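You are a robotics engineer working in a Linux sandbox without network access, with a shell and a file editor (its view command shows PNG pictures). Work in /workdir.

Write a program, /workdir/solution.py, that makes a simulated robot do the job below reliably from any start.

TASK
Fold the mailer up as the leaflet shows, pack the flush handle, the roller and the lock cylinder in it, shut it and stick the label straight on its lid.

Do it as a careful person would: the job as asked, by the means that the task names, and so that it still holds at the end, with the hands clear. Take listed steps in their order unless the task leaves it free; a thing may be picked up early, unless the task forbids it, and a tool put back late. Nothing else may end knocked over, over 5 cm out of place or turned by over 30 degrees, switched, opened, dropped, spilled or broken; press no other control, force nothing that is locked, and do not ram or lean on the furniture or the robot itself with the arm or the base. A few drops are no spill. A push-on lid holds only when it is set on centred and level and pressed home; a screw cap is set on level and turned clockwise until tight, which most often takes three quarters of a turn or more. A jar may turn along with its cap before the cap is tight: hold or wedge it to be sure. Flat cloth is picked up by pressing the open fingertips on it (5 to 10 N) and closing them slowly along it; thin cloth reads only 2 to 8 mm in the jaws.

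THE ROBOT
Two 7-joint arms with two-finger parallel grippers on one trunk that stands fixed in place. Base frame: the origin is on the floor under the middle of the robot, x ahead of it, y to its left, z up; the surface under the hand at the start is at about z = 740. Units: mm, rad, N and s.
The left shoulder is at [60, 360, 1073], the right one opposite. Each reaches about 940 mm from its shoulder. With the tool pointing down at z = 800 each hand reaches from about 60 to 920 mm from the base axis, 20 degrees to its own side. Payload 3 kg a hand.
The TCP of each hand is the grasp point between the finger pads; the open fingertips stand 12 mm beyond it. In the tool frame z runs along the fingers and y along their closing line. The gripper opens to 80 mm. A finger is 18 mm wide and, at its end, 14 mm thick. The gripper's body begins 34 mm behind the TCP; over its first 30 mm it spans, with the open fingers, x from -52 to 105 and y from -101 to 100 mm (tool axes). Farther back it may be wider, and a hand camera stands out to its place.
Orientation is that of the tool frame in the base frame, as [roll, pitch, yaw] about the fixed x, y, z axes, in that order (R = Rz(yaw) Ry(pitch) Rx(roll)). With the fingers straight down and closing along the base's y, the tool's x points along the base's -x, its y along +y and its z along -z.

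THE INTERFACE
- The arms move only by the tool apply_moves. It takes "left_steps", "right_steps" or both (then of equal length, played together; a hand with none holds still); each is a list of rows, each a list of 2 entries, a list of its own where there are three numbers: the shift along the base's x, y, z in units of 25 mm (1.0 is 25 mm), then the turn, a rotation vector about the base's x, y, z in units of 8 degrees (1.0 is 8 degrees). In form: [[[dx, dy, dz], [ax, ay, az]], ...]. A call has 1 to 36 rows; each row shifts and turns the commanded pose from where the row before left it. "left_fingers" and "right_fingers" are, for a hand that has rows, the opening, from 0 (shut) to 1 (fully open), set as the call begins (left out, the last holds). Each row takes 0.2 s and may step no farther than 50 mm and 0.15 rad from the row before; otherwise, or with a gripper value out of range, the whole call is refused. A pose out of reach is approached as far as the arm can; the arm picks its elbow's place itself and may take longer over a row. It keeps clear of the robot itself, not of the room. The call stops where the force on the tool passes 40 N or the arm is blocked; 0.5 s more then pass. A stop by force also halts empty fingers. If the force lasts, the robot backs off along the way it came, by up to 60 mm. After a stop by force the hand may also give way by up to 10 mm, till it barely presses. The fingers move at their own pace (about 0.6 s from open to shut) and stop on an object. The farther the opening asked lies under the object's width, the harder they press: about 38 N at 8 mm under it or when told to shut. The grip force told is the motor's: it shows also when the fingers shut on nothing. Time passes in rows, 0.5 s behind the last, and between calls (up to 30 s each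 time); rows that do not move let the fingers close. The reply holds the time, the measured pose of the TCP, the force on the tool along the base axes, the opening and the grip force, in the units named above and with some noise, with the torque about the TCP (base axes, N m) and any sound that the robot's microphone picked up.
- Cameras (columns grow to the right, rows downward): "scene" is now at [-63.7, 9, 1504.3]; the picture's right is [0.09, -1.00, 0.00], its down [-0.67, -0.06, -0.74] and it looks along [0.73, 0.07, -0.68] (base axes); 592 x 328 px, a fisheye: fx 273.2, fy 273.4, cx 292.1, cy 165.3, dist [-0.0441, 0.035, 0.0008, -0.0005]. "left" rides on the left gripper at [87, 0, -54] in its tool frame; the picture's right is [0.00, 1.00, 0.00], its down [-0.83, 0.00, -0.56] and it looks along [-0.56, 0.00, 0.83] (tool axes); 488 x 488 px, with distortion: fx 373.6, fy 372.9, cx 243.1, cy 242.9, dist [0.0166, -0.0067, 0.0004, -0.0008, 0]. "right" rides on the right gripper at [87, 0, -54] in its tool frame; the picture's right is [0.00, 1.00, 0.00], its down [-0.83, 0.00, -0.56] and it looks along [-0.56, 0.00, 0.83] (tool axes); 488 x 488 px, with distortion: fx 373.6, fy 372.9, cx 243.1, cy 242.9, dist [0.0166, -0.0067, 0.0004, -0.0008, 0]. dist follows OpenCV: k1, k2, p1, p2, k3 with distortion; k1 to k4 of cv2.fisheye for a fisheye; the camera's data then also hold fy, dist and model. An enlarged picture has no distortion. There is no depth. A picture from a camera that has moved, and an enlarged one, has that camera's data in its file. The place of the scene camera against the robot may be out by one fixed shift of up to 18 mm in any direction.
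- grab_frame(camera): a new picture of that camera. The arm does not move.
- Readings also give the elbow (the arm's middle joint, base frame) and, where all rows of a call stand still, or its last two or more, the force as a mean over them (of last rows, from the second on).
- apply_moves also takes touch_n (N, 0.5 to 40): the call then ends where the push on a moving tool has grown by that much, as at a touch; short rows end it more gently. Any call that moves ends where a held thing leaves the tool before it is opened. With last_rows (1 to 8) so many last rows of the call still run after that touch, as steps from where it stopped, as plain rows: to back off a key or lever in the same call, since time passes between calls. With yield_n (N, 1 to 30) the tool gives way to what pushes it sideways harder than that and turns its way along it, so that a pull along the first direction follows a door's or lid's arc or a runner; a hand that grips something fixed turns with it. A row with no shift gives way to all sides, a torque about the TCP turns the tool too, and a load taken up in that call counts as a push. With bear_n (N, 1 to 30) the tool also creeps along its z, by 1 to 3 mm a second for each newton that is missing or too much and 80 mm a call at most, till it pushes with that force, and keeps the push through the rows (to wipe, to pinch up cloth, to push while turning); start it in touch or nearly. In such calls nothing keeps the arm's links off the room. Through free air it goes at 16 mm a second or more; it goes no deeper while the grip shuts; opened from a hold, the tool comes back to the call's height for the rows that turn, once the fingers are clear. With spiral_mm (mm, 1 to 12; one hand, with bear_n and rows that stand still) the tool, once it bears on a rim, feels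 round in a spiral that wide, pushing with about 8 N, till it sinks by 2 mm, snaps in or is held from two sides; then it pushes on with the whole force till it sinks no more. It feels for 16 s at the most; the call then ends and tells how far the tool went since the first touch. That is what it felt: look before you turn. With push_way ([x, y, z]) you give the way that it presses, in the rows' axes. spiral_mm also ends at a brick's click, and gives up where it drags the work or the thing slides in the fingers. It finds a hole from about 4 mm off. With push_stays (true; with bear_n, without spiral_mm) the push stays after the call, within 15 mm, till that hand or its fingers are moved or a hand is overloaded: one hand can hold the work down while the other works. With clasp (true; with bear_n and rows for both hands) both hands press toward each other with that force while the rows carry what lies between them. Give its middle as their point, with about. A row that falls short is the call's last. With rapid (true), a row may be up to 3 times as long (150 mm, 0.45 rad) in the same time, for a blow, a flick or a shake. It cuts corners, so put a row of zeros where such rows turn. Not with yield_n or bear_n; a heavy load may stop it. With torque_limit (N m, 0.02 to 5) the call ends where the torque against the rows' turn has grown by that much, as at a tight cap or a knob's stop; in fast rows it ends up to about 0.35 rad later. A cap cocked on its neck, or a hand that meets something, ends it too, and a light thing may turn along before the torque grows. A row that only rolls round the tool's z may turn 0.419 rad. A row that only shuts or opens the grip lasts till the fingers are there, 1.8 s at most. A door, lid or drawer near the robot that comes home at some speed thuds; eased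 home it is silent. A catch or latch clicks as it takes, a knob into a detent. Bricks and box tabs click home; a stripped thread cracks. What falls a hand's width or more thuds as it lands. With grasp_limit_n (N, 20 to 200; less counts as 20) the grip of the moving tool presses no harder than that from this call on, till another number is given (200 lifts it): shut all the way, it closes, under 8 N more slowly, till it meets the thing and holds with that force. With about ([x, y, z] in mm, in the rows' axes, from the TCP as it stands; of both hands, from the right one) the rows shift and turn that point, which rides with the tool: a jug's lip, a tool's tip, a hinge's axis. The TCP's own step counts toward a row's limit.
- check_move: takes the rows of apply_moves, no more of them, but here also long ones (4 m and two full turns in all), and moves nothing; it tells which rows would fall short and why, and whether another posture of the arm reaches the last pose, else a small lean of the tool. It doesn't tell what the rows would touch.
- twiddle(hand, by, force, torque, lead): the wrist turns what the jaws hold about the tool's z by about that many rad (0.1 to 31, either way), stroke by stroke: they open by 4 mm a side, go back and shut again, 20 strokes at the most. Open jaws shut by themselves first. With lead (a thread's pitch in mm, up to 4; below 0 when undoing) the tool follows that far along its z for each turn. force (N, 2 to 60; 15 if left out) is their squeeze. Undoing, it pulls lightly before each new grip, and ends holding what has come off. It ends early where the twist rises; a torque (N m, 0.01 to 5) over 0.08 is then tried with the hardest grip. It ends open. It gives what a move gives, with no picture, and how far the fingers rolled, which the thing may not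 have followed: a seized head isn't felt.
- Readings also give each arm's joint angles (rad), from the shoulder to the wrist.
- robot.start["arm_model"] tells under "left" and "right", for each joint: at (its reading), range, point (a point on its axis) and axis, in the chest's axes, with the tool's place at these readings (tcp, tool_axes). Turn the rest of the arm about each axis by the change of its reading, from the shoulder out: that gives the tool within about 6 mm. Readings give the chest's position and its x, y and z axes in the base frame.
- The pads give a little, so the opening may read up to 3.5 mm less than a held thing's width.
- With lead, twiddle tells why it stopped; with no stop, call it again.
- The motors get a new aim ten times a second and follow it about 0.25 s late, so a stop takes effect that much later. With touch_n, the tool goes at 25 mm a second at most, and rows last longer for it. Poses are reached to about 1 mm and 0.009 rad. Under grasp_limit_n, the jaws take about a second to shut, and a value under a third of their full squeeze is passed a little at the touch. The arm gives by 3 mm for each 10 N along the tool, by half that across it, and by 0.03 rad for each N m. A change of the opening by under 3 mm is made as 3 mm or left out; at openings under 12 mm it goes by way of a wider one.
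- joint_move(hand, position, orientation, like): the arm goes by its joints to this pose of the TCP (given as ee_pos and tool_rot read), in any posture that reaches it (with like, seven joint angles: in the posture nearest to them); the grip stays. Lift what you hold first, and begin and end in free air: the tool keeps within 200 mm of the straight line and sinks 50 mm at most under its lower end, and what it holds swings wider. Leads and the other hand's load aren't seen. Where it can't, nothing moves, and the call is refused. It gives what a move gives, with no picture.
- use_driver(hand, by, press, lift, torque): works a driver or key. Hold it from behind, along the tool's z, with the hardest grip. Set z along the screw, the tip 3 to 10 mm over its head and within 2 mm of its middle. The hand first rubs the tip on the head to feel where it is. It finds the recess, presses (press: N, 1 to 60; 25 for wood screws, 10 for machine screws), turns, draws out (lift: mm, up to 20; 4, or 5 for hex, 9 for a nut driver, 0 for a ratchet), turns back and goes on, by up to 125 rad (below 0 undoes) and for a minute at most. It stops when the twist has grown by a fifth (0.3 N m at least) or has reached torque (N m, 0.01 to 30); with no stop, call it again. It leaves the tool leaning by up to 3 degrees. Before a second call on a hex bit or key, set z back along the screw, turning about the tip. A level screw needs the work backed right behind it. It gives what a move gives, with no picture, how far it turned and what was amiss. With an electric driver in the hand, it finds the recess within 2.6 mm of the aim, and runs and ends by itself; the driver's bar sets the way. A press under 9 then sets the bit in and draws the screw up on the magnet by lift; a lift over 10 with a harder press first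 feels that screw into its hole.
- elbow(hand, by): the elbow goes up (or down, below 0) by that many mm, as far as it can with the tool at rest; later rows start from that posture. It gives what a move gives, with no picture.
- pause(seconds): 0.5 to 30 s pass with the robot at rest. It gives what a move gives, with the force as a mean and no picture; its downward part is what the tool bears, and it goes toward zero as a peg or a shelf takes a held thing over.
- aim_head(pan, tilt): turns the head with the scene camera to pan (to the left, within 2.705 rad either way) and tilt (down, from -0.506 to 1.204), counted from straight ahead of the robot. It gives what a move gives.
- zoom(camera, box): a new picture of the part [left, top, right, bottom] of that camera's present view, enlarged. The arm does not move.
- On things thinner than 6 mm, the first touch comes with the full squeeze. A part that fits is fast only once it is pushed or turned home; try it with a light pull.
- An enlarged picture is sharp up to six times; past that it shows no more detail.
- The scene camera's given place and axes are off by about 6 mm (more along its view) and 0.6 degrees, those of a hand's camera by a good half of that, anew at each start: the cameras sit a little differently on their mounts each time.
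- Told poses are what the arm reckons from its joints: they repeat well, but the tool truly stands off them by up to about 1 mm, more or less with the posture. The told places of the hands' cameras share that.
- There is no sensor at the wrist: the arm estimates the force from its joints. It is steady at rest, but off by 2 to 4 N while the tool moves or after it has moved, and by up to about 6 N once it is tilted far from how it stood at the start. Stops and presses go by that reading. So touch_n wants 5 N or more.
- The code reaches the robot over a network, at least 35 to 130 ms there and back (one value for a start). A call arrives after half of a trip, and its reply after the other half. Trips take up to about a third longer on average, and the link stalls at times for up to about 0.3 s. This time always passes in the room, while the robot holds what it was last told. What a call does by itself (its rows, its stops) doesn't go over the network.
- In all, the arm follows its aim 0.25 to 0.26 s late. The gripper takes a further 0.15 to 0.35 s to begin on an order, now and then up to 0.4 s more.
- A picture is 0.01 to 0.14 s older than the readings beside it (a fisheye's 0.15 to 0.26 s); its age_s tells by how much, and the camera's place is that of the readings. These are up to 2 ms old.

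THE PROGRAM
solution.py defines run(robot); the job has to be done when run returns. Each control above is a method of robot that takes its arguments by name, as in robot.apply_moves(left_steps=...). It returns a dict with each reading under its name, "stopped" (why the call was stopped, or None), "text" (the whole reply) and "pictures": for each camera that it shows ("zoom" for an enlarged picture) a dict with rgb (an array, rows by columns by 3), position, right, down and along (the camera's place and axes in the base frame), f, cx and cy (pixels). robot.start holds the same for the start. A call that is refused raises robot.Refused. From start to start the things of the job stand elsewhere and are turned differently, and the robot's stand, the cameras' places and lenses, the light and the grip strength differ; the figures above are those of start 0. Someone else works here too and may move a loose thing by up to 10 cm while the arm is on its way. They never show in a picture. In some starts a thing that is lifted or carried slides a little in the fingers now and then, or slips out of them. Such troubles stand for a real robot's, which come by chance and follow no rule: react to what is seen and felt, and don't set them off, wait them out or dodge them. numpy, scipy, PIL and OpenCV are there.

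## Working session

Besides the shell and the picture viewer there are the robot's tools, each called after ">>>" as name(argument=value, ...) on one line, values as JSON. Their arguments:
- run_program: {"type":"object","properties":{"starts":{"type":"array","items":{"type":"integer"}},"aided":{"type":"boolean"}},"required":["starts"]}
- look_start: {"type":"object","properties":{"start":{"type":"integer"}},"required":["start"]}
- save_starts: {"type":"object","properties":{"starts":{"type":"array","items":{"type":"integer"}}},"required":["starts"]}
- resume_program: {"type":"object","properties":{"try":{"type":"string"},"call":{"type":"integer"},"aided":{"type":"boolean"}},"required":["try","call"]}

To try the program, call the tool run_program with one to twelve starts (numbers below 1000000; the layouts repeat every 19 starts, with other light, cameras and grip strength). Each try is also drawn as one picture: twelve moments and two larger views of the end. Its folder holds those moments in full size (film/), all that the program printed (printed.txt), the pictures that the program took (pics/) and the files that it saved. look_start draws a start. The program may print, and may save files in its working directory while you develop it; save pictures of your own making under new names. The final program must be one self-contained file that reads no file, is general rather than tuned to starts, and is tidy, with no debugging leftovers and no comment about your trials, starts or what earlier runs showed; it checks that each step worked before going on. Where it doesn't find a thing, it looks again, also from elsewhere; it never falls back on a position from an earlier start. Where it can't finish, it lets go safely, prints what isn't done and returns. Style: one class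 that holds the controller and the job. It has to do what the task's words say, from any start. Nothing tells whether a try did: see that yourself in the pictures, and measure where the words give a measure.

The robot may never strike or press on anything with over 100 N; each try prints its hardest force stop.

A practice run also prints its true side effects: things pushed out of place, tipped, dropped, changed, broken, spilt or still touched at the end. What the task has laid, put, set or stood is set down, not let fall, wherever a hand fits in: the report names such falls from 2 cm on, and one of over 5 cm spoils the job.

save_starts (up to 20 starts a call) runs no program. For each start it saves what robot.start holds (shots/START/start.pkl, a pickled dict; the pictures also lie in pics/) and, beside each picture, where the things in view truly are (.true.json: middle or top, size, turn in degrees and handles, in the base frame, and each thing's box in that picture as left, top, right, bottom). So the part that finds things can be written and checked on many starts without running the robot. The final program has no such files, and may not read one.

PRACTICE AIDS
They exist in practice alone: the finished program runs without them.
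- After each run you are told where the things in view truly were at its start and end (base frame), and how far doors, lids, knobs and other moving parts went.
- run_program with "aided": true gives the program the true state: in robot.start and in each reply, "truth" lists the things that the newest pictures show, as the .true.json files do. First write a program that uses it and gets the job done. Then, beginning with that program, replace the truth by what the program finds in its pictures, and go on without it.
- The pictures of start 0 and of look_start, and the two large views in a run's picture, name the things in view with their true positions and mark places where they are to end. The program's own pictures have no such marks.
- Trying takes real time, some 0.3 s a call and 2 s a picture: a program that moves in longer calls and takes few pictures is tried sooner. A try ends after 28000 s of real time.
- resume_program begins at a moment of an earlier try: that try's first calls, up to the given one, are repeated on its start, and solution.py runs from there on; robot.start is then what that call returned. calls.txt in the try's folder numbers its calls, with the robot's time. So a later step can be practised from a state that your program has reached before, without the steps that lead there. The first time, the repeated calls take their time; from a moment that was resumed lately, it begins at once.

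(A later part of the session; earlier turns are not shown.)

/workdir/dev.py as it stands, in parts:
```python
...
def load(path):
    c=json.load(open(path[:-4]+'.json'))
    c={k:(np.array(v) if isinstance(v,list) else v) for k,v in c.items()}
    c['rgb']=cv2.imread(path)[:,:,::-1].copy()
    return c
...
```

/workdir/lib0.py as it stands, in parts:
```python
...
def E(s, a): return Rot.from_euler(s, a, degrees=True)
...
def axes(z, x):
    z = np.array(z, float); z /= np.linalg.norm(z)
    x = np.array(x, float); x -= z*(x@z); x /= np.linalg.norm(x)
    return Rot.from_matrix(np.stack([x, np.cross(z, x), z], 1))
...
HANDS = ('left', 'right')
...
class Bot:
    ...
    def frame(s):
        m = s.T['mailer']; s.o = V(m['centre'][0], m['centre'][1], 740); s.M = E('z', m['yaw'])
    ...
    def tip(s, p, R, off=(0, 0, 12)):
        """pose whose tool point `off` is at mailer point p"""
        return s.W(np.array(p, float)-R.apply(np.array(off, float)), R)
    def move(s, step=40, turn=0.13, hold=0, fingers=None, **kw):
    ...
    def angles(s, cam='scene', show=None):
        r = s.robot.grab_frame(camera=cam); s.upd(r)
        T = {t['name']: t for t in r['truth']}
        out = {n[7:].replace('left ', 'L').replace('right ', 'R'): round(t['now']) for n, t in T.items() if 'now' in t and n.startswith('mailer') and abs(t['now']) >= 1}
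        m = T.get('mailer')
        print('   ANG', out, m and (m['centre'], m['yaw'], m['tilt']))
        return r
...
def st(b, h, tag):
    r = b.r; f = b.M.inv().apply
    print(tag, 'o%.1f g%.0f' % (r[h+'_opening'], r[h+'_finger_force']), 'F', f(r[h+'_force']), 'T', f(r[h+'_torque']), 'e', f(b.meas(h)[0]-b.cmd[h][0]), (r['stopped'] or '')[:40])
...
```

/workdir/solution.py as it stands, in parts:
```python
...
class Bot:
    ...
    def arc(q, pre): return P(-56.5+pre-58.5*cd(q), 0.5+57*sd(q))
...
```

>>> run_program(starts=[10], aided=true)

```text
start 10: the program ran to its end; ended at 11 s after 6 calls; force stops 0; side effects: sp box is still touched; picture: runs/030_start10/film.png
truly, at the start (base frame, mm): mailer middle [531.0, -124.0, 741.0], turned -86.0 degrees; flush handle middle [750.0, 133.0, 748.0], turned 94.0 degrees; mailer inside top [535.0, -124.0, 743.0], turned -86.0 degrees; roller middle [375.0, 151.0, 748.0], turned 123.0 degrees; lock cylinder middle [467.0, 181.0, 747.0], turned -46.0 degrees; label middle [656.0, -441.0, 815.0], turned -95.0 degrees; mailer right outer wall middle [541.0, -262.0, 741.0], turned to -0.0 degrees (shut 90.0, open 0.0); mailer right front ear middle [456.0, -259.0, 741.0], turned to -0.0 degrees (shut 90.0, open 0.0); mailer right wall top middle [543.0, -295.0, 741.0], turned to 0.0 degrees (shut 90.0, open 0.0); mailer front wall middle [446.0, -130.0, 741.0], turned to 0.0 degrees (shut 90.0, open 0.0); mailer right inner wall middle [545.0, -327.0, 741.0], turned to 0.0 degrees (shut 90.0, open 0.0); mailer right back ear middle [625.0, -248.0, 741.0], turned to 0.0 degrees (shut 90.0, open 0.0); mailer back wall middle [617.0, -118.0, 741.0], turned to -0.0 degrees (shut 90.0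, open 0.0); mailer right lid wing middle [710.0, -231.0, 741.0], turned to 0.0 degrees (shut 90.0, open 0.0); mailer lid middle [701.0, -113.0, 741.0], turned to -0.0 degrees (shut 90.0, open 0.0); mailer left front ear middle [438.0, 0.0, 741.0], turned to -0.0 degrees (shut 90.0, open 0.0)
truly, at the end (base frame, mm): mailer middle [535.0, -125.0, 741.0], turned -87.0 degrees; flush handle middle [750.0, 133.0, 748.0], turned 94.0 degrees; mailer inside top [539.0, -124.0, 743.0], turned -87.0 degrees; roller middle [375.0, 151.0, 748.0], turned 123.0 degrees; lock cylinder middle [467.0, 181.0, 747.0], turned -46.0 degrees; label middle [656.0, -441.0, 815.0], turned -95.0 degrees; mailer front wall middle [449.0, -129.0, 741.0], turned to 0.0 degrees (shut 90.0, open 0.0); mailer right front ear middle [457.0, -259.0, 742.0], turned to 0.0 degrees (shut 90.0, open 0.0); mailer back wall middle [621.0, -120.0, 741.0], turned to 0.0 degrees (shut 90.0, open 0.0); mailer right inner wall middle [545.0, -327.0, 742.0], turned to -0.0 degrees (shut 90.0, open 0.0); mailer left outer wall middle [527.0, 13.0, 742.0], turned to 0.1 degrees (shut 90.0, open 0.0); mailer right lid wing middle [712.0, -234.0, 742.0], turned to 0.0 degrees (shut 90.0, open 0.0); mailer lid middle [705.0, -116.0, 742.0], turned to -0.0 degrees (shut 90.0, open 0.0); mailer left wall top middle [526.0, 46.0, 742.0], turned to -0.0 degrees (shut 90.0, open 0.0); mailer left inner wall middle [524.0, 78.0, 742.0], turned to -0.0 degrees (shut 90.0, open 0.0); mailer left back ear middle [612.0, 9.0, 742.0], turned to 0.0 degrees (shut 90.0, open 0.0)
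truly, parts that move: mailer right outer wall turns from 90 (shut) to 0 (open) degrees: -0 at the start, -0 to -0 on the way, 0 at the end; mailer right front ear turns from 90 (shut) to 0 (open) degrees: -0 at the start, -0 to -0 on the way, 0 at the end; mailer right wall top turns from 90 (shut) to 0 (open) degrees: 0 at the start, 0 to 0 on the way, -0 at the end; mailer front wall turns from 90 (shut) to 0 (open) degrees: 0 at the start, 0 to 0 on the way, 0 at the end; mailer right inner wall turns from 90 (shut) to 0 (open) degrees: 0 at the start, 0 to 0 on the way, -0 at the end; mailer right back ear turns from 90 (shut) to 0 (open) degrees: 0 at the start, 0 to 0 on the way, 0 at the end; mailer back wall turns from 90 (shut) to 0 (open) degrees: -0 at the start, -0 to -0 on the way, 0 at the end; mailer right lid wing turns from 90 (shut) to 0 (open) degrees: 0 at the start, 0 to 0 on the way, 0 at the end
hold o76.0 g0 F [-1.3 -3.1 13.4] T [-0.2 -0.1  0.1] e [-0.5  0.4  4.5] 
20 o20.5 g0 F [ 0.4 -2.8 -0.6] T [0.4 0.  0. ] e [-0.3  0.2 -0.2] 
   ANG {} ([535.0, -125.0, 741.0], -87.0, 0)
```

```bash
cd /workdir && cat > exp.py <<'EOF'
def main(robot):
    b = Bot(robot); b.frame(); b.quiet = True
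    RL = axes([0, 0, -1], [0, -1, 0])
    s = np.sign(RL.apply([0, 1, 0])[0])
    def P(x, z): return dict(left=b.tip([-x, 0, z], RL, (0, 24*s, 12)), right=b.tip([x, 0, z], RL, (0, -24*s, 12)))
    def path(f, pts): return {h: [f(*p)[h] for p in pts] for h in HANDS}
    b.move(**P(240, 130), fingers={'left': 20, 'right': 20})
    b.move(**P(240, 12))
    b.move(**path(P, [(238, 0.7), (226, 0.7)]), step=3, hold=1); st(b, 'left', 'pre'); st(b, 'right', 'pre')
    b.move(**path(P, [(225, 10), (223, 20)]), step=2.5); st(b, 'left', 'up'); b.angles()
    b.move(**path(P, [(212, 40), (195, 55)]), step=5); b.angles()
    b.move(**path(P, [(175, 65), (150, 70)]), step=5); b.angles()
    b.move(**path(P, [(200, 65), (245, 60), (245, 150)]), step=15); b.angles(); b.frame()
    Rl = E('y', -30)*axes([0, 0, -1], [-1, 0, 0]); Rr = E('y', 30)*axes([0, 0, -1], [1, 0, 0])
    Rl = E('y', -30)*axes([0, 0, -1], [1, 0, 0]); Rr = E('y', 30)*axes([0, 0, -1], [-1, 0, 0])
    def Q(x, z): return dict(left=b.tip([-x, -25, z], Rl), right=b.tip([x, -25, z], Rr))
    b.move(**Q(240, 150))
    b.move(**path(Q, [(240, 40), (220, 35)]), step=20)
    for x, wait in ((118, 0), (118, 150), (95, 0)):
        b.move(**path(Q, [(165, 35), (x, 45)]), step=8, hold=2+wait); b.angles()
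        b.move(**path(Q, [(165, 35), (200, 30)]), step=12, hold=2); b.angles()
    robot.pause(seconds=30); b.angles()
EOF
cat lib0.py exp.py > solution.py
```

```text
(no output)
```

>>> run_program(starts=[10], aided=true)

```text
start 10: the program ran to its end; ended at 105 s after 31 calls; force stops 0; side effects: none; picture: runs/031_start10/film.png
truly, at the start (base frame, mm): mailer middle [531.0, -124.0, 741.0], turned -86.0 degrees; flush handle middle [750.0, 133.0, 748.0], turned 94.0 degrees; mailer inside top [535.0, -124.0, 743.0], turned -86.0 degrees; roller middle [375.0, 151.0, 748.0], turned 123.0 degrees; lock cylinder middle [467.0, 181.0, 747.0], turned -46.0 degrees; label middle [656.0, -441.0, 815.0], turned -95.0 degrees; mailer right outer wall middle [541.0, -262.0, 741.0], turned to -0.0 degrees (shut 90.0, open 0.0); mailer right front ear middle [456.0, -259.0, 741.0], turned to -0.0 degrees (shut 90.0, open 0.0); mailer right wall top middle [543.0, -295.0, 741.0], turned to 0.0 degrees (shut 90.0, open 0.0); mailer front wall middle [446.0, -130.0, 741.0], turned to 0.0 degrees (shut 90.0, open 0.0); mailer right inner wall middle [545.0, -327.0, 741.0], turned to 0.0 degrees (shut 90.0, open 0.0); mailer right back ear middle [625.0, -248.0, 741.0], turned to 0.0 degrees (shut 90.0, open 0.0); mailer back wall middle [617.0, -118.0, 741.0], turned to -0.0 degrees (shut 90.0, open 0.0); mailer right lid wing middle [710.0, -231.0, 741.0], turned to 0.0 degrees (shut 90.0, open 0.0); mailer lid middle [701.0, -113.0, 741.0], turned to -0.0 degrees (shut 90.0, open 0.0); mailer left front ear middle [438.0, 0.0, 741.0], turned to -0.0 degrees (shut 90.0, open 0.0)
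truly, at the end (base frame, mm): mailer middle [532.0, -125.0, 742.0], turned -86.0 degrees; flush handle middle [750.0, 133.0, 748.0], turned 94.0 degrees; mailer inside top [536.0, -124.0, 743.0], turned -86.0 degrees; roller middle [375.0, 151.0, 748.0], turned 123.0 degrees; lock cylinder middle [467.0, 181.0, 747.0], turned -46.0 degrees; mailer right inner wall middle [546.0, -325.0, 752.0], turned to 22.1 degrees (shut 90.0, open 0.0); mailer left inner wall middle [518.0, 76.0, 752.0], turned to 22.1 degrees (shut 90.0, open 0.0); mailer right wall top middle [544.0, -295.0, 742.0], turned to -1.1 degrees (shut 90.0, open 0.0); mailer left wall top middle [520.0, 46.0, 742.0], turned to -0.9 degrees (shut 90.0, open 0.0); mailer right outer wall middle [542.0, -262.0, 742.0], turned to 0.2 degrees (shut 90.0, open 0.0); mailer left outer wall middle [523.0, 13.0, 742.0], turned to 0.1 degrees (shut 90.0, open 0.0); mailer left front ear middle [439.0, -1.0, 742.0], turned to -0.0 degrees (shut 90.0, open 0.0); mailer right front ear middle [457.0, -260.0, 742.0], turned to 0.1 degrees (shut 90.0, open 0.0); mailer right back ear middle [625.0, -248.0, 742.0], turned to 0.0 degrees (shut 90.0, open 0.0); mailer left back ear middle [608.0, 11.0, 742.0], turned to 0.0 degrees (shut 90.0, open 0.0); label feeder middle [694.0, -445.0, 777.0], turned -95.0 degrees
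truly, parts that move: mailer right outer wall turns from 90 (shut) to 0 (open) degrees: -0 at the start, -0 to 0.2 on the way, 0.2 at the end; mailer right front ear turns from 90 (shut) to 0 (open) degrees: -0 at the start, -0 to 0.1 on the way, 0.1 at the end; mailer right wall top turns from 90 (shut) to 0 (open) degrees: 0 at the start, -1.1 to 9.9 on the way, -1.1 at the end; mailer front wall turns from 90 (shut) to 0 (open) degrees: 0 at the start, 0 to 0 on the way, 0 at the end; mailer right inner wall turns from 90 (shut) to 0 (open) degrees: 0 at the start, 0 to 22.1 on the way, 22.1 at the end; mailer right back ear turns from 90 (shut) to 0 (open) degrees: 0 at the start, 0 to 0 on the way, 0 at the end; mailer back wall turns from 90 (shut) to 0 (open) degrees: -0 at the start, -0 to -0 on the way, -0 at the end; mailer right lid wing turns from 90 (shut) to 0 (open) degrees: 0 at the start, 0 to 0 on the way, 0 at the end
pre o18.9 g0 F [-11.6  -0.7   3.2] T [-0.1 -0.2 -0.2] e [-4.4 -0.1 -0.1] 
pre o18.6 g0 F [10.4  0.8 -1.2] T [-0.  -0.1  0. ] e [ 4.4 -0.   0.2] 
up o19.2 g0 F [-9.6  0.7  3.3] T [-0.2  0.1 -0. ] e [-4.4 -0.1 -0.4] 
   ANG {'Rinner wall': 10, 'Linner wall': 9, 'Rwall top': 10, 'Lwall top': 9} ([532.0, -124.0, 741.0], -86.0, 0)
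   ANG {'Rinner wall': 22, 'Linner wall': 22, 'Rwall top': -1} ([532.0, -125.0, 742.0], -86.0, 0)
   ANG {'Linner wall': 22, 'Rinner wall': 22, 'Rwall top': -1} ([532.0, -125.0, 742.0], -86.0, 0)
   ANG {'Rinner wall': 22, 'Linner wall': 22, 'Rwall top': -1} ([532.0, -125.0, 742.0], -86.0, 0)
   ANG {'Rwall top': -1, 'Linner wall': 22, 'Rinner wall': 22} ([532.0, -125.0, 742.0], -86.0, 0)
   ANG {'Rinner wall': 22, 'Linner wall': 22, 'Rwall top': -1} ([532.0, -125.0, 742.0], -86.0, 0)
   ANG {'Rwall top': -1, 'Rinner wall': 22, 'Linner wall': 22} ([532.0, -125.0, 742.0], -86.0, 0)
   ANG {'Rinner wall': 22, 'Linner wall': 22, 'Rwall top': -1} ([532.0, -125.0, 742.0], -86.0, 0)
   ANG {'Rwall top': -1, 'Rinner wall': 22, 'Linner wall': 22} ([532.0, -125.0, 742.0], -86.0, 0)
   ANG {'Rinner wall': 22, 'Linner wall': 22, 'Rwall top': -1} ([532.0, -125.0, 742.0], -86.0, 0)
   ANG {'Rinner wall': 22, 'Linner wall': 22, 'Rwall top': -1} ([532.0, -125.0, 742.0], -86.0, 0)
```

```bash
cd /workdir
cat > exp.py <<'EOF'
def main(robot):
    b = Bot(robot); b.frame(); b.quiet = True
    RL = axes([0, 0, -1], [0, -1, 0])
    s = np.sign(RL.apply([0, 1, 0])[0])
    def P(x, z): return dict(left=b.tip([-x, 0, z], RL, (0, 24*s, 12)), right=b.tip([x, 0, z], RL, (0, -24*s, 12)))
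    def path(f, pts): return {h: [f(*p)[h] for p in pts] for h in HANDS}
    def ang(tag):
        T = {t['name']: t for t in robot.grab_frame(camera='scene')['truth']}
        print(tag, [[T.get('mailer %s %s' % (sd_, n), {}).get('now') for n in ('outer wall', 'wall top', 'inner wall')] for sd_ in HANDS], T.get('mailer', {}).get('centre'))
    b.move(**P(240, 130), fingers={'left': 20, 'right': 20})
    b.move(**P(240, 12))
    b.move(**path(P, [(238, 0.7), (226, 0.7)]), step=3, hold=1)
    b.move(**path(P, [(225.5, 10), (223, 20)]), step=2.5); ang('20')
    b.move(**path(P, [(219, 26), (213, 32)]), step=5); ang('35')
    b.move(**path(P, [(222, 26), (235, 20)]), step=8, hold=2); ang(' rest')
    for x, z, wait in ((200, 36, 0), (176, 36, 0), (176, 36, 150), (150, 40, 0), (125, 40, 0)):
        b.move(**path(P, [(225, 12), (213, 28), (x, z)]), step=6, hold=2+wait); ang('at %d %d' % (x, wait))
        b.move(**path(P, [(213, 28), (235, 15)]), step=10, hold=2); ang(' rest')
    robot.pause(seconds=30); ang('later')
EOF
cat lib0.py exp.py > solution.py
```

```text
(no output)
```

>>> run_program(starts=[10], aided=true)

```text
start 10: the program ran to its end; ended at 109 s after 35 calls; force stops 0; side effects: none; picture: runs/032_start10/film.png
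truly, at the start (base frame, mm): mailer middle [531.0, -124.0, 741.0], turned -86.0 degrees; flush handle middle [750.0, 133.0, 748.0], turned 94.0 degrees; mailer inside top [535.0, -124.0, 743.0], turned -86.0 degrees; roller middle [375.0, 151.0, 748.0], turned 123.0 degrees; lock cylinder middle [467.0, 181.0, 747.0], turned -46.0 degrees; label middle [656.0, -441.0, 815.0], turned -95.0 degrees; mailer right outer wall middle [541.0, -262.0, 741.0], turned to -0.0 degrees (shut 90.0, open 0.0); mailer right front ear middle [456.0, -259.0, 741.0], turned to -0.0 degrees (shut 90.0, open 0.0); mailer right wall top middle [543.0, -295.0, 741.0], turned to 0.0 degrees (shut 90.0, open 0.0); mailer front wall middle [446.0, -130.0, 741.0], turned to 0.0 degrees (shut 90.0, open 0.0); mailer right inner wall middle [545.0, -327.0, 741.0], turned to 0.0 degrees (shut 90.0, open 0.0); mailer right back ear middle [625.0, -248.0, 741.0], turned to 0.0 degrees (shut 90.0, open 0.0); mailer back wall middle [617.0, -118.0, 741.0], turned to -0.0 degrees (shut 90.0, open 0.0); mailer right lid wing middle [710.0, -231.0, 741.0], turned to 0.0 degrees (shut 90.0, open 0.0); mailer lid middle [701.0, -113.0, 741.0], turned to -0.0 degrees (shut 90.0, open 0.0); mailer left front ear middle [438.0, 0.0, 741.0], turned to -0.0 degrees (shut 90.0, open 0.0)
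truly, at the end (base frame, mm): mailer middle [531.0, -124.0, 741.0], turned -86.0 degrees; flush handle middle [750.0, 133.0, 748.0], turned 94.0 degrees; mailer inside top [535.0, -124.0, 743.0], turned -86.0 degrees; roller middle [375.0, 151.0, 748.0], turned 123.0 degrees; lock cylinder middle [467.0, 181.0, 747.0], turned -46.0 degrees; mailer right inner wall middle [545.0, -326.0, 746.0], turned to 7.0 degrees (shut 90.0, open 0.0); mailer left inner wall middle [518.0, 78.0, 746.0], turned to 6.7 degrees (shut 90.0, open 0.0); mailer right wall top middle [543.0, -294.0, 742.0], turned to 0.6 degrees (shut 90.0, open 0.0); mailer left wall top middle [520.0, 47.0, 742.0], turned to 0.6 degrees (shut 90.0, open 0.0); mailer right outer wall middle [540.0, -262.0, 742.0], turned to 0.2 degrees (shut 90.0, open 0.0); mailer left outer wall middle [522.0, 14.0, 742.0], turned to 0.2 degrees (shut 90.0, open 0.0); mailer left front ear middle [438.0, 0.0, 742.0], turned to 0.0 degrees (shut 90.0, open 0.0); mailer right back ear middle [624.0, -248.0, 742.0], turned to 0.0 degrees (shut 90.0, open 0.0); mailer right front ear middle [455.0, -259.0, 742.0], turned to -0.0 degrees (shut 90.0, open 0.0); mailer left back ear middle [607.0, 11.0, 742.0], turned to 0.0 degrees (shut 90.0, open 0.0); label feeder middle [694.0, -445.0, 777.0], turned -95.0 degrees
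truly, parts that move: mailer right outer wall turns from 90 (shut) to 0 (open) degrees: -0 at the start, -0.1 to 0.2 on the way, 0.2 at the end; mailer right front ear turns from 90 (shut) to 0 (open) degrees: -0 at the start, -0 to -0 on the way, -0 at the end; mailer right wall top turns from 90 (shut) to 0 (open) degrees: 0 at the start, 0 to 13.7 on the way, 0.6 at the end; mailer front wall turns from 90 (shut) to 0 (open) degrees: 0 at the start, 0 to 0 on the way, 0 at the end; mailer right inner wall turns from 90 (shut) to 0 (open) degrees: 0 at the start, 0 to 22.6 on the way, 7 at the end; mailer right back ear turns from 90 (shut) to 0 (open) degrees: 0 at the start, 0 to 0 on the way, 0 at the end; mailer back wall turns from 90 (shut) to 0 (open) degrees: -0 at the start, -0 to -0 on the way, -0 at the end; mailer right lid wing turns from 90 (shut) to 0 (open) degrees: 0 at the start, 0 to 0 on the way, 0 at the end
20 [[-0.0, 9.1, 9.2], [-0.0, 9.9, 10.2]] [532.0, -124.0, 741.0]
35 [[-0.1, 13.2, 21.9], [-0.1, 13.7, 22.6]] [532.0, -124.0, 741.0]
 rest [[0.2, 0.6, 6.7], [0.2, 0.6, 7.0]] [531.0, -124.0, 741.0]
at 200 0 [[0.2, 0.6, 6.7], [0.2, 0.6, 7.0]] [531.0, -124.0, 741.0]
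 rest [[0.2, 0.6, 6.7], [0.2, 0.6, 7.0]] [531.0, -124.0, 741.0]
at 176 0 [[0.2, 0.6, 6.7], [0.2, 0.6, 7.0]] [531.0, -124.0, 741.0]
 rest [[0.2, 0.6, 6.7], [0.2, 0.6, 7.0]] [531.0, -124.0, 741.0]
at 176 150 [[0.2, 0.6, 6.7], [0.2, 0.6, 7.0]] [531.0, -124.0, 741.0]
 rest [[0.2, 0.6, 6.7], [0.2, 0.6, 7.0]] [531.0, -124.0, 741.0]
at 150 0 [[0.2, 0.6, 6.7], [0.2, 0.6, 7.0]] [531.0, -124.0, 741.0]
 rest [[0.2, 0.6, 6.7], [0.2, 0.6, 7.0]] [531.0, -124.0, 741.0]
at 125 0 [[0.2, 0.6, 6.7], [0.2, 0.6, 7.0]] [531.0, -124.0, 741.0]
 rest [[0.2, 0.6, 6.7], [0.2, 0.6, 7.0]] [531.0, -124.0, 741.0]
later [[0.2, 0.6, 6.7], [0.2, 0.6, 7.0]] [531.0, -124.0, 741.0]
```

```bash
cd /workdir && python3 - <<'EOF'
s=open('/workdir/exp.py').read()
i=s.index("    b.move(**path(P, [(222, 26)")
s=s[:i]+"""    for x, z, wait in ((200, 36, 0), (176, 36, 0), (176, 36, 150), (150, 40, 0), (125, 40, 0), (110, 30, 0)):
        b.move(**path(P, [(213, 26), (x, z)]), step=6, hold=2+wait); ang('at %d %d' % (x, wait))
        b.move(**path(P, [(213, 26), (232, 14)]), step=10, hold=2); ang(' rest')
    robot.pause(seconds=30); ang('later')
"""
s=s.replace("b.move(**path(P, [(219, 26), (213, 32)]), step=5); ang('35')","b.move(**path(P, [(219, 26)]), step=5)")
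open('/workdir/exp.py','w').write(s)
EOF
cat lib0.py exp.py > solution.py
```

```text
(no output)
```

>>> run_program(starts=[10], aided=true)

```text
start 10: the program ran to its end; ended at 113 s after 36 calls; force stops 0; side effects: none; picture: runs/033_start10/film.png
truly, at the start (base frame, mm): mailer middle [531.0, -124.0, 741.0], turned -86.0 degrees; flush handle middle [750.0, 133.0, 748.0], turned 94.0 degrees; mailer inside top [535.0, -124.0, 743.0], turned -86.0 degrees; roller middle [375.0, 151.0, 748.0], turned 123.0 degrees; lock cylinder middle [467.0, 181.0, 747.0], turned -46.0 degrees; label middle [656.0, -441.0, 815.0], turned -95.0 degrees; mailer right outer wall middle [541.0, -262.0, 741.0], turned to -0.0 degrees (shut 90.0, open 0.0); mailer right front ear middle [456.0, -259.0, 741.0], turned to -0.0 degrees (shut 90.0, open 0.0); mailer right wall top middle [543.0, -295.0, 741.0], turned to 0.0 degrees (shut 90.0, open 0.0); mailer front wall middle [446.0, -130.0, 741.0], turned to 0.0 degrees (shut 90.0, open 0.0); mailer right inner wall middle [545.0, -327.0, 741.0], turned to 0.0 degrees (shut 90.0, open 0.0); mailer right back ear middle [625.0, -248.0, 741.0], turned to 0.0 degrees (shut 90.0, open 0.0); mailer back wall middle [617.0, -118.0, 741.0], turned to -0.0 degrees (shut 90.0, open 0.0); mailer right lid wing middle [710.0, -231.0, 741.0], turned to 0.0 degrees (shut 90.0, open 0.0); mailer lid middle [701.0, -113.0, 741.0], turned to -0.0 degrees (shut 90.0, open 0.0); mailer left front ear middle [438.0, 0.0, 741.0], turned to -0.0 degrees (shut 90.0, open 0.0)
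truly, at the end (base frame, mm): mailer middle [547.0, -49.0, 742.0], turned -95.0 degrees; flush handle middle [751.0, 137.0, 748.0], turned 95.0 degrees; mailer inside top [551.0, -50.0, 743.0], turned -95.0 degrees; roller middle [375.0, 151.0, 748.0], turned 123.0 degrees; lock cylinder middle [467.0, 181.0, 747.0], turned -46.0 degrees; mailer left wall top middle [563.0, 121.0, 742.0], turned to -1.4 degrees (shut 90.0, open 0.0); mailer left inner wall middle [566.0, 152.0, 749.0], turned to 15.4 degrees (shut 90.0, open 0.0); mailer left front ear middle [475.0, 88.0, 742.0], turned to 0.0 degrees (shut 90.0, open 0.0); mailer left outer wall middle [560.0, 88.0, 742.0], turned to 0.1 degrees (shut 90.0, open 0.0); mailer left back ear middle [643.0, 72.0, 742.0], turned to 0.1 degrees (shut 90.0, open 0.0); mailer right inner wall middle [530.0, -233.0, 769.0], turned to 68.0 degrees (shut 90.0, open 0.0); label feeder middle [694.0, -445.0, 777.0], turned -95.0 degrees; mailer front wall middle [462.0, -41.0, 742.0], turned to 0.1 degrees (shut 90.0, open 0.0); mailer right outer wall middle [535.0, -187.0, 742.0], turned to 0.0 degrees (shut 90.0, open 0.0); mailer right back ear middle [620.0, -186.0, 742.0], turned to 0.0 degrees (shut 90.0, open 0.0); mailer back wall middle [633.0, -57.0, 741.0], turned to 0.0 degrees (shut 90.0, open 0.0)
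truly, parts that move: mailer right outer wall turns from 90 (shut) to 0 (open) degrees: -0 at the start, -0.1 to 5.7 on the way, 0 at the end; mailer right front ear turns from 90 (shut) to 0 (open) degrees: -0 at the start, -0 to 0.2 on the way, 0.1 at the end; mailer right wall top turns from 90 (shut) to 0 (open) degrees: 0 at the start, 0 to 13.3 on the way, 1.4 at the end; mailer front wall turns from 90 (shut) to 0 (open) degrees: 0 at the start, 0 to 0.1 on the way, 0.1 at the end; mailer right inner wall turns from 90 (shut) to 0 (open) degrees: 0 at the start, 0 to 131.4 on the way, 68 at the end; mailer right back ear turns from 90 (shut) to 0 (open) degrees: 0 at the start, 0 to 0.1 on the way, 0 at the end; mailer back wall turns from 90 (shut) to 0 (open) degrees: -0 at the start, -0 to -0 on the way, 0 at the end; mailer right lid wing turns from 90 (shut) to 0 (open) degrees: 0 at the start, 0 to 0 on the way, 0 at the end
20 [[-0.0, 9.2, 9.4], [-0.0, 10.0, 10.2]] [532.0, -124.0, 741.0]
at 200 0 [[-0.1, 3.1, 41.7], [-0.1, 5.8, 70.4]] [534.0, -136.0, 742.0]
 rest [[-0.0, 0.9, 21.5], [0.0, 0.3, 33.4]] [532.0, -128.0, 742.0]
at 176 0 [[0.0, 6.2, 37.0], [5.7, 9.4, 131.4]] [535.0, -163.0, 741.0]
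 rest [[0.4, 1.0, 21.4], [0.3, 1.6, 78.0]] [535.0, -159.0, 741.0]
at 176 150 [[-0.0, 1.0, 21.2], [-0.0, 2.0, 80.6]] [538.0, -112.0, 741.0]
 rest [[0.0, -2.3, 12.4], [0.0, 1.4, 67.9]] [538.0, -108.0, 742.0]
at 150 0 [[0.1, -1.4, 15.5], [0.1, 1.7, 76.7]] [540.0, -86.0, 741.0]
 rest [[0.1, -2.3, 11.8], [0.0, 1.2, 67.9]] [540.0, -85.0, 742.0]
at 125 0 [[0.1, -1.4, 15.5], [-0.0, 1.7, 79.2]] [544.0, -60.0, 741.0]
 rest [[0.1, -1.5, 15.2], [-0.0, 1.2, 68.0]] [544.0, -59.0, 742.0]
at 110 0 [[0.1, -1.4, None], [0.0, 2.5, 87.7]] [546.0, -49.0, 741.0]
 rest [[0.1, -1.4, 15.4], [0.0, 1.4, 68.0]] [547.0, -49.0, 742.0]
later [[0.1, -1.4, 15.4], [0.0, 1.4, 68.0]] [547.0, -49.0, 742.0]
```

```bash
cd /workdir
python3 - <<'EOF'
import json,glob,numpy as np,cv2
def rect(c,s,yaw):
    t=np.radians(yaw);R=np.array([[np.cos(t),-np.sin(t)],[np.sin(t),np.cos(t)]])
    return (np.array([[1,1],[1,-1],[-1,-1],[-1,1]])*np.array(s[:2])/2)@R.T+c[:2]
half=[(0,-115),(105,-115),(130,-111),(156,-97),(156,-58),(230,-52),(230,52),(156,58),(156,97),(130,111),(100,116),(146,163),(146,200),(97,220),(91,277),(0,277)]
out=np.array(half+[(-x,y) for x,y in half[::-1]],float)
tiles=[]
for k in range(19):
    T={}
    for f in glob.glob(f'shots/{k}/pics/*.true.json'):
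        d=json.load(open(f)); 
        for t in (d if isinstance(d,list) else d.get('things')): T[t['name']]=t
    im=np.full((230,300,3),255,np.uint8)
    def px(P): P=np.atleast_2d(P); return np.stack([130-P[:,1]/4.2,230-(P[:,0]-50)/4.2],1).astype(np.int32)
    for x in range(200,1000,200): cv2.line(im,tuple(px([x,600])[0].tolist()),tuple(px([x,-800])[0].tolist()),(225,225,225))
    for y in range(-600,600,200): cv2.line(im,tuple(px([0,y])[0].tolist()),tuple(px([1100,y])[0].tolist()),(225,225,225) if y else (150,150,150))
    m=T['mailer'];t=np.radians(m['yaw']);R=np.array([[np.cos(t),-np.sin(t)],[np.sin(t),np.cos(t)]])
    cv2.fillPoly(im,[px(out@R.T+m['centre'][:2])],(120,170,210))
    for n in ('flush handle','roller','lock cylinder','label'):
        if n in T: cv2.fillPoly(im,[px(rect(np.array(T[n]['centre']),T[n]['size'],T[n]['yaw']))],(0,0,200))
    if 'label' in T:
        l=T['label'];t=np.radians(l['yaw']+90);c=np.array(l['centre'][:2])+38*np.array([np.cos(t),np.sin(t)])
        cv2.polylines(im,[px(rect(c,(120,118),l['yaw']))],True,(0,0,0),2)
    cv2.putText(im,str(k),(3,16),cv2.FONT_HERSHEY_SIMPLEX,0.6,(0,0,0),2); cv2.rectangle(im,(0,0),(299,229),(0,0,0))
    tiles.append(im)
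tiles.append(tiles[0]*0)
cv2.imwrite('v/lay.png',np.vstack([np.hstack(tiles[i:i+5]) for i in range(0,20,5)]))
EOF
```

```text
(no output)
```

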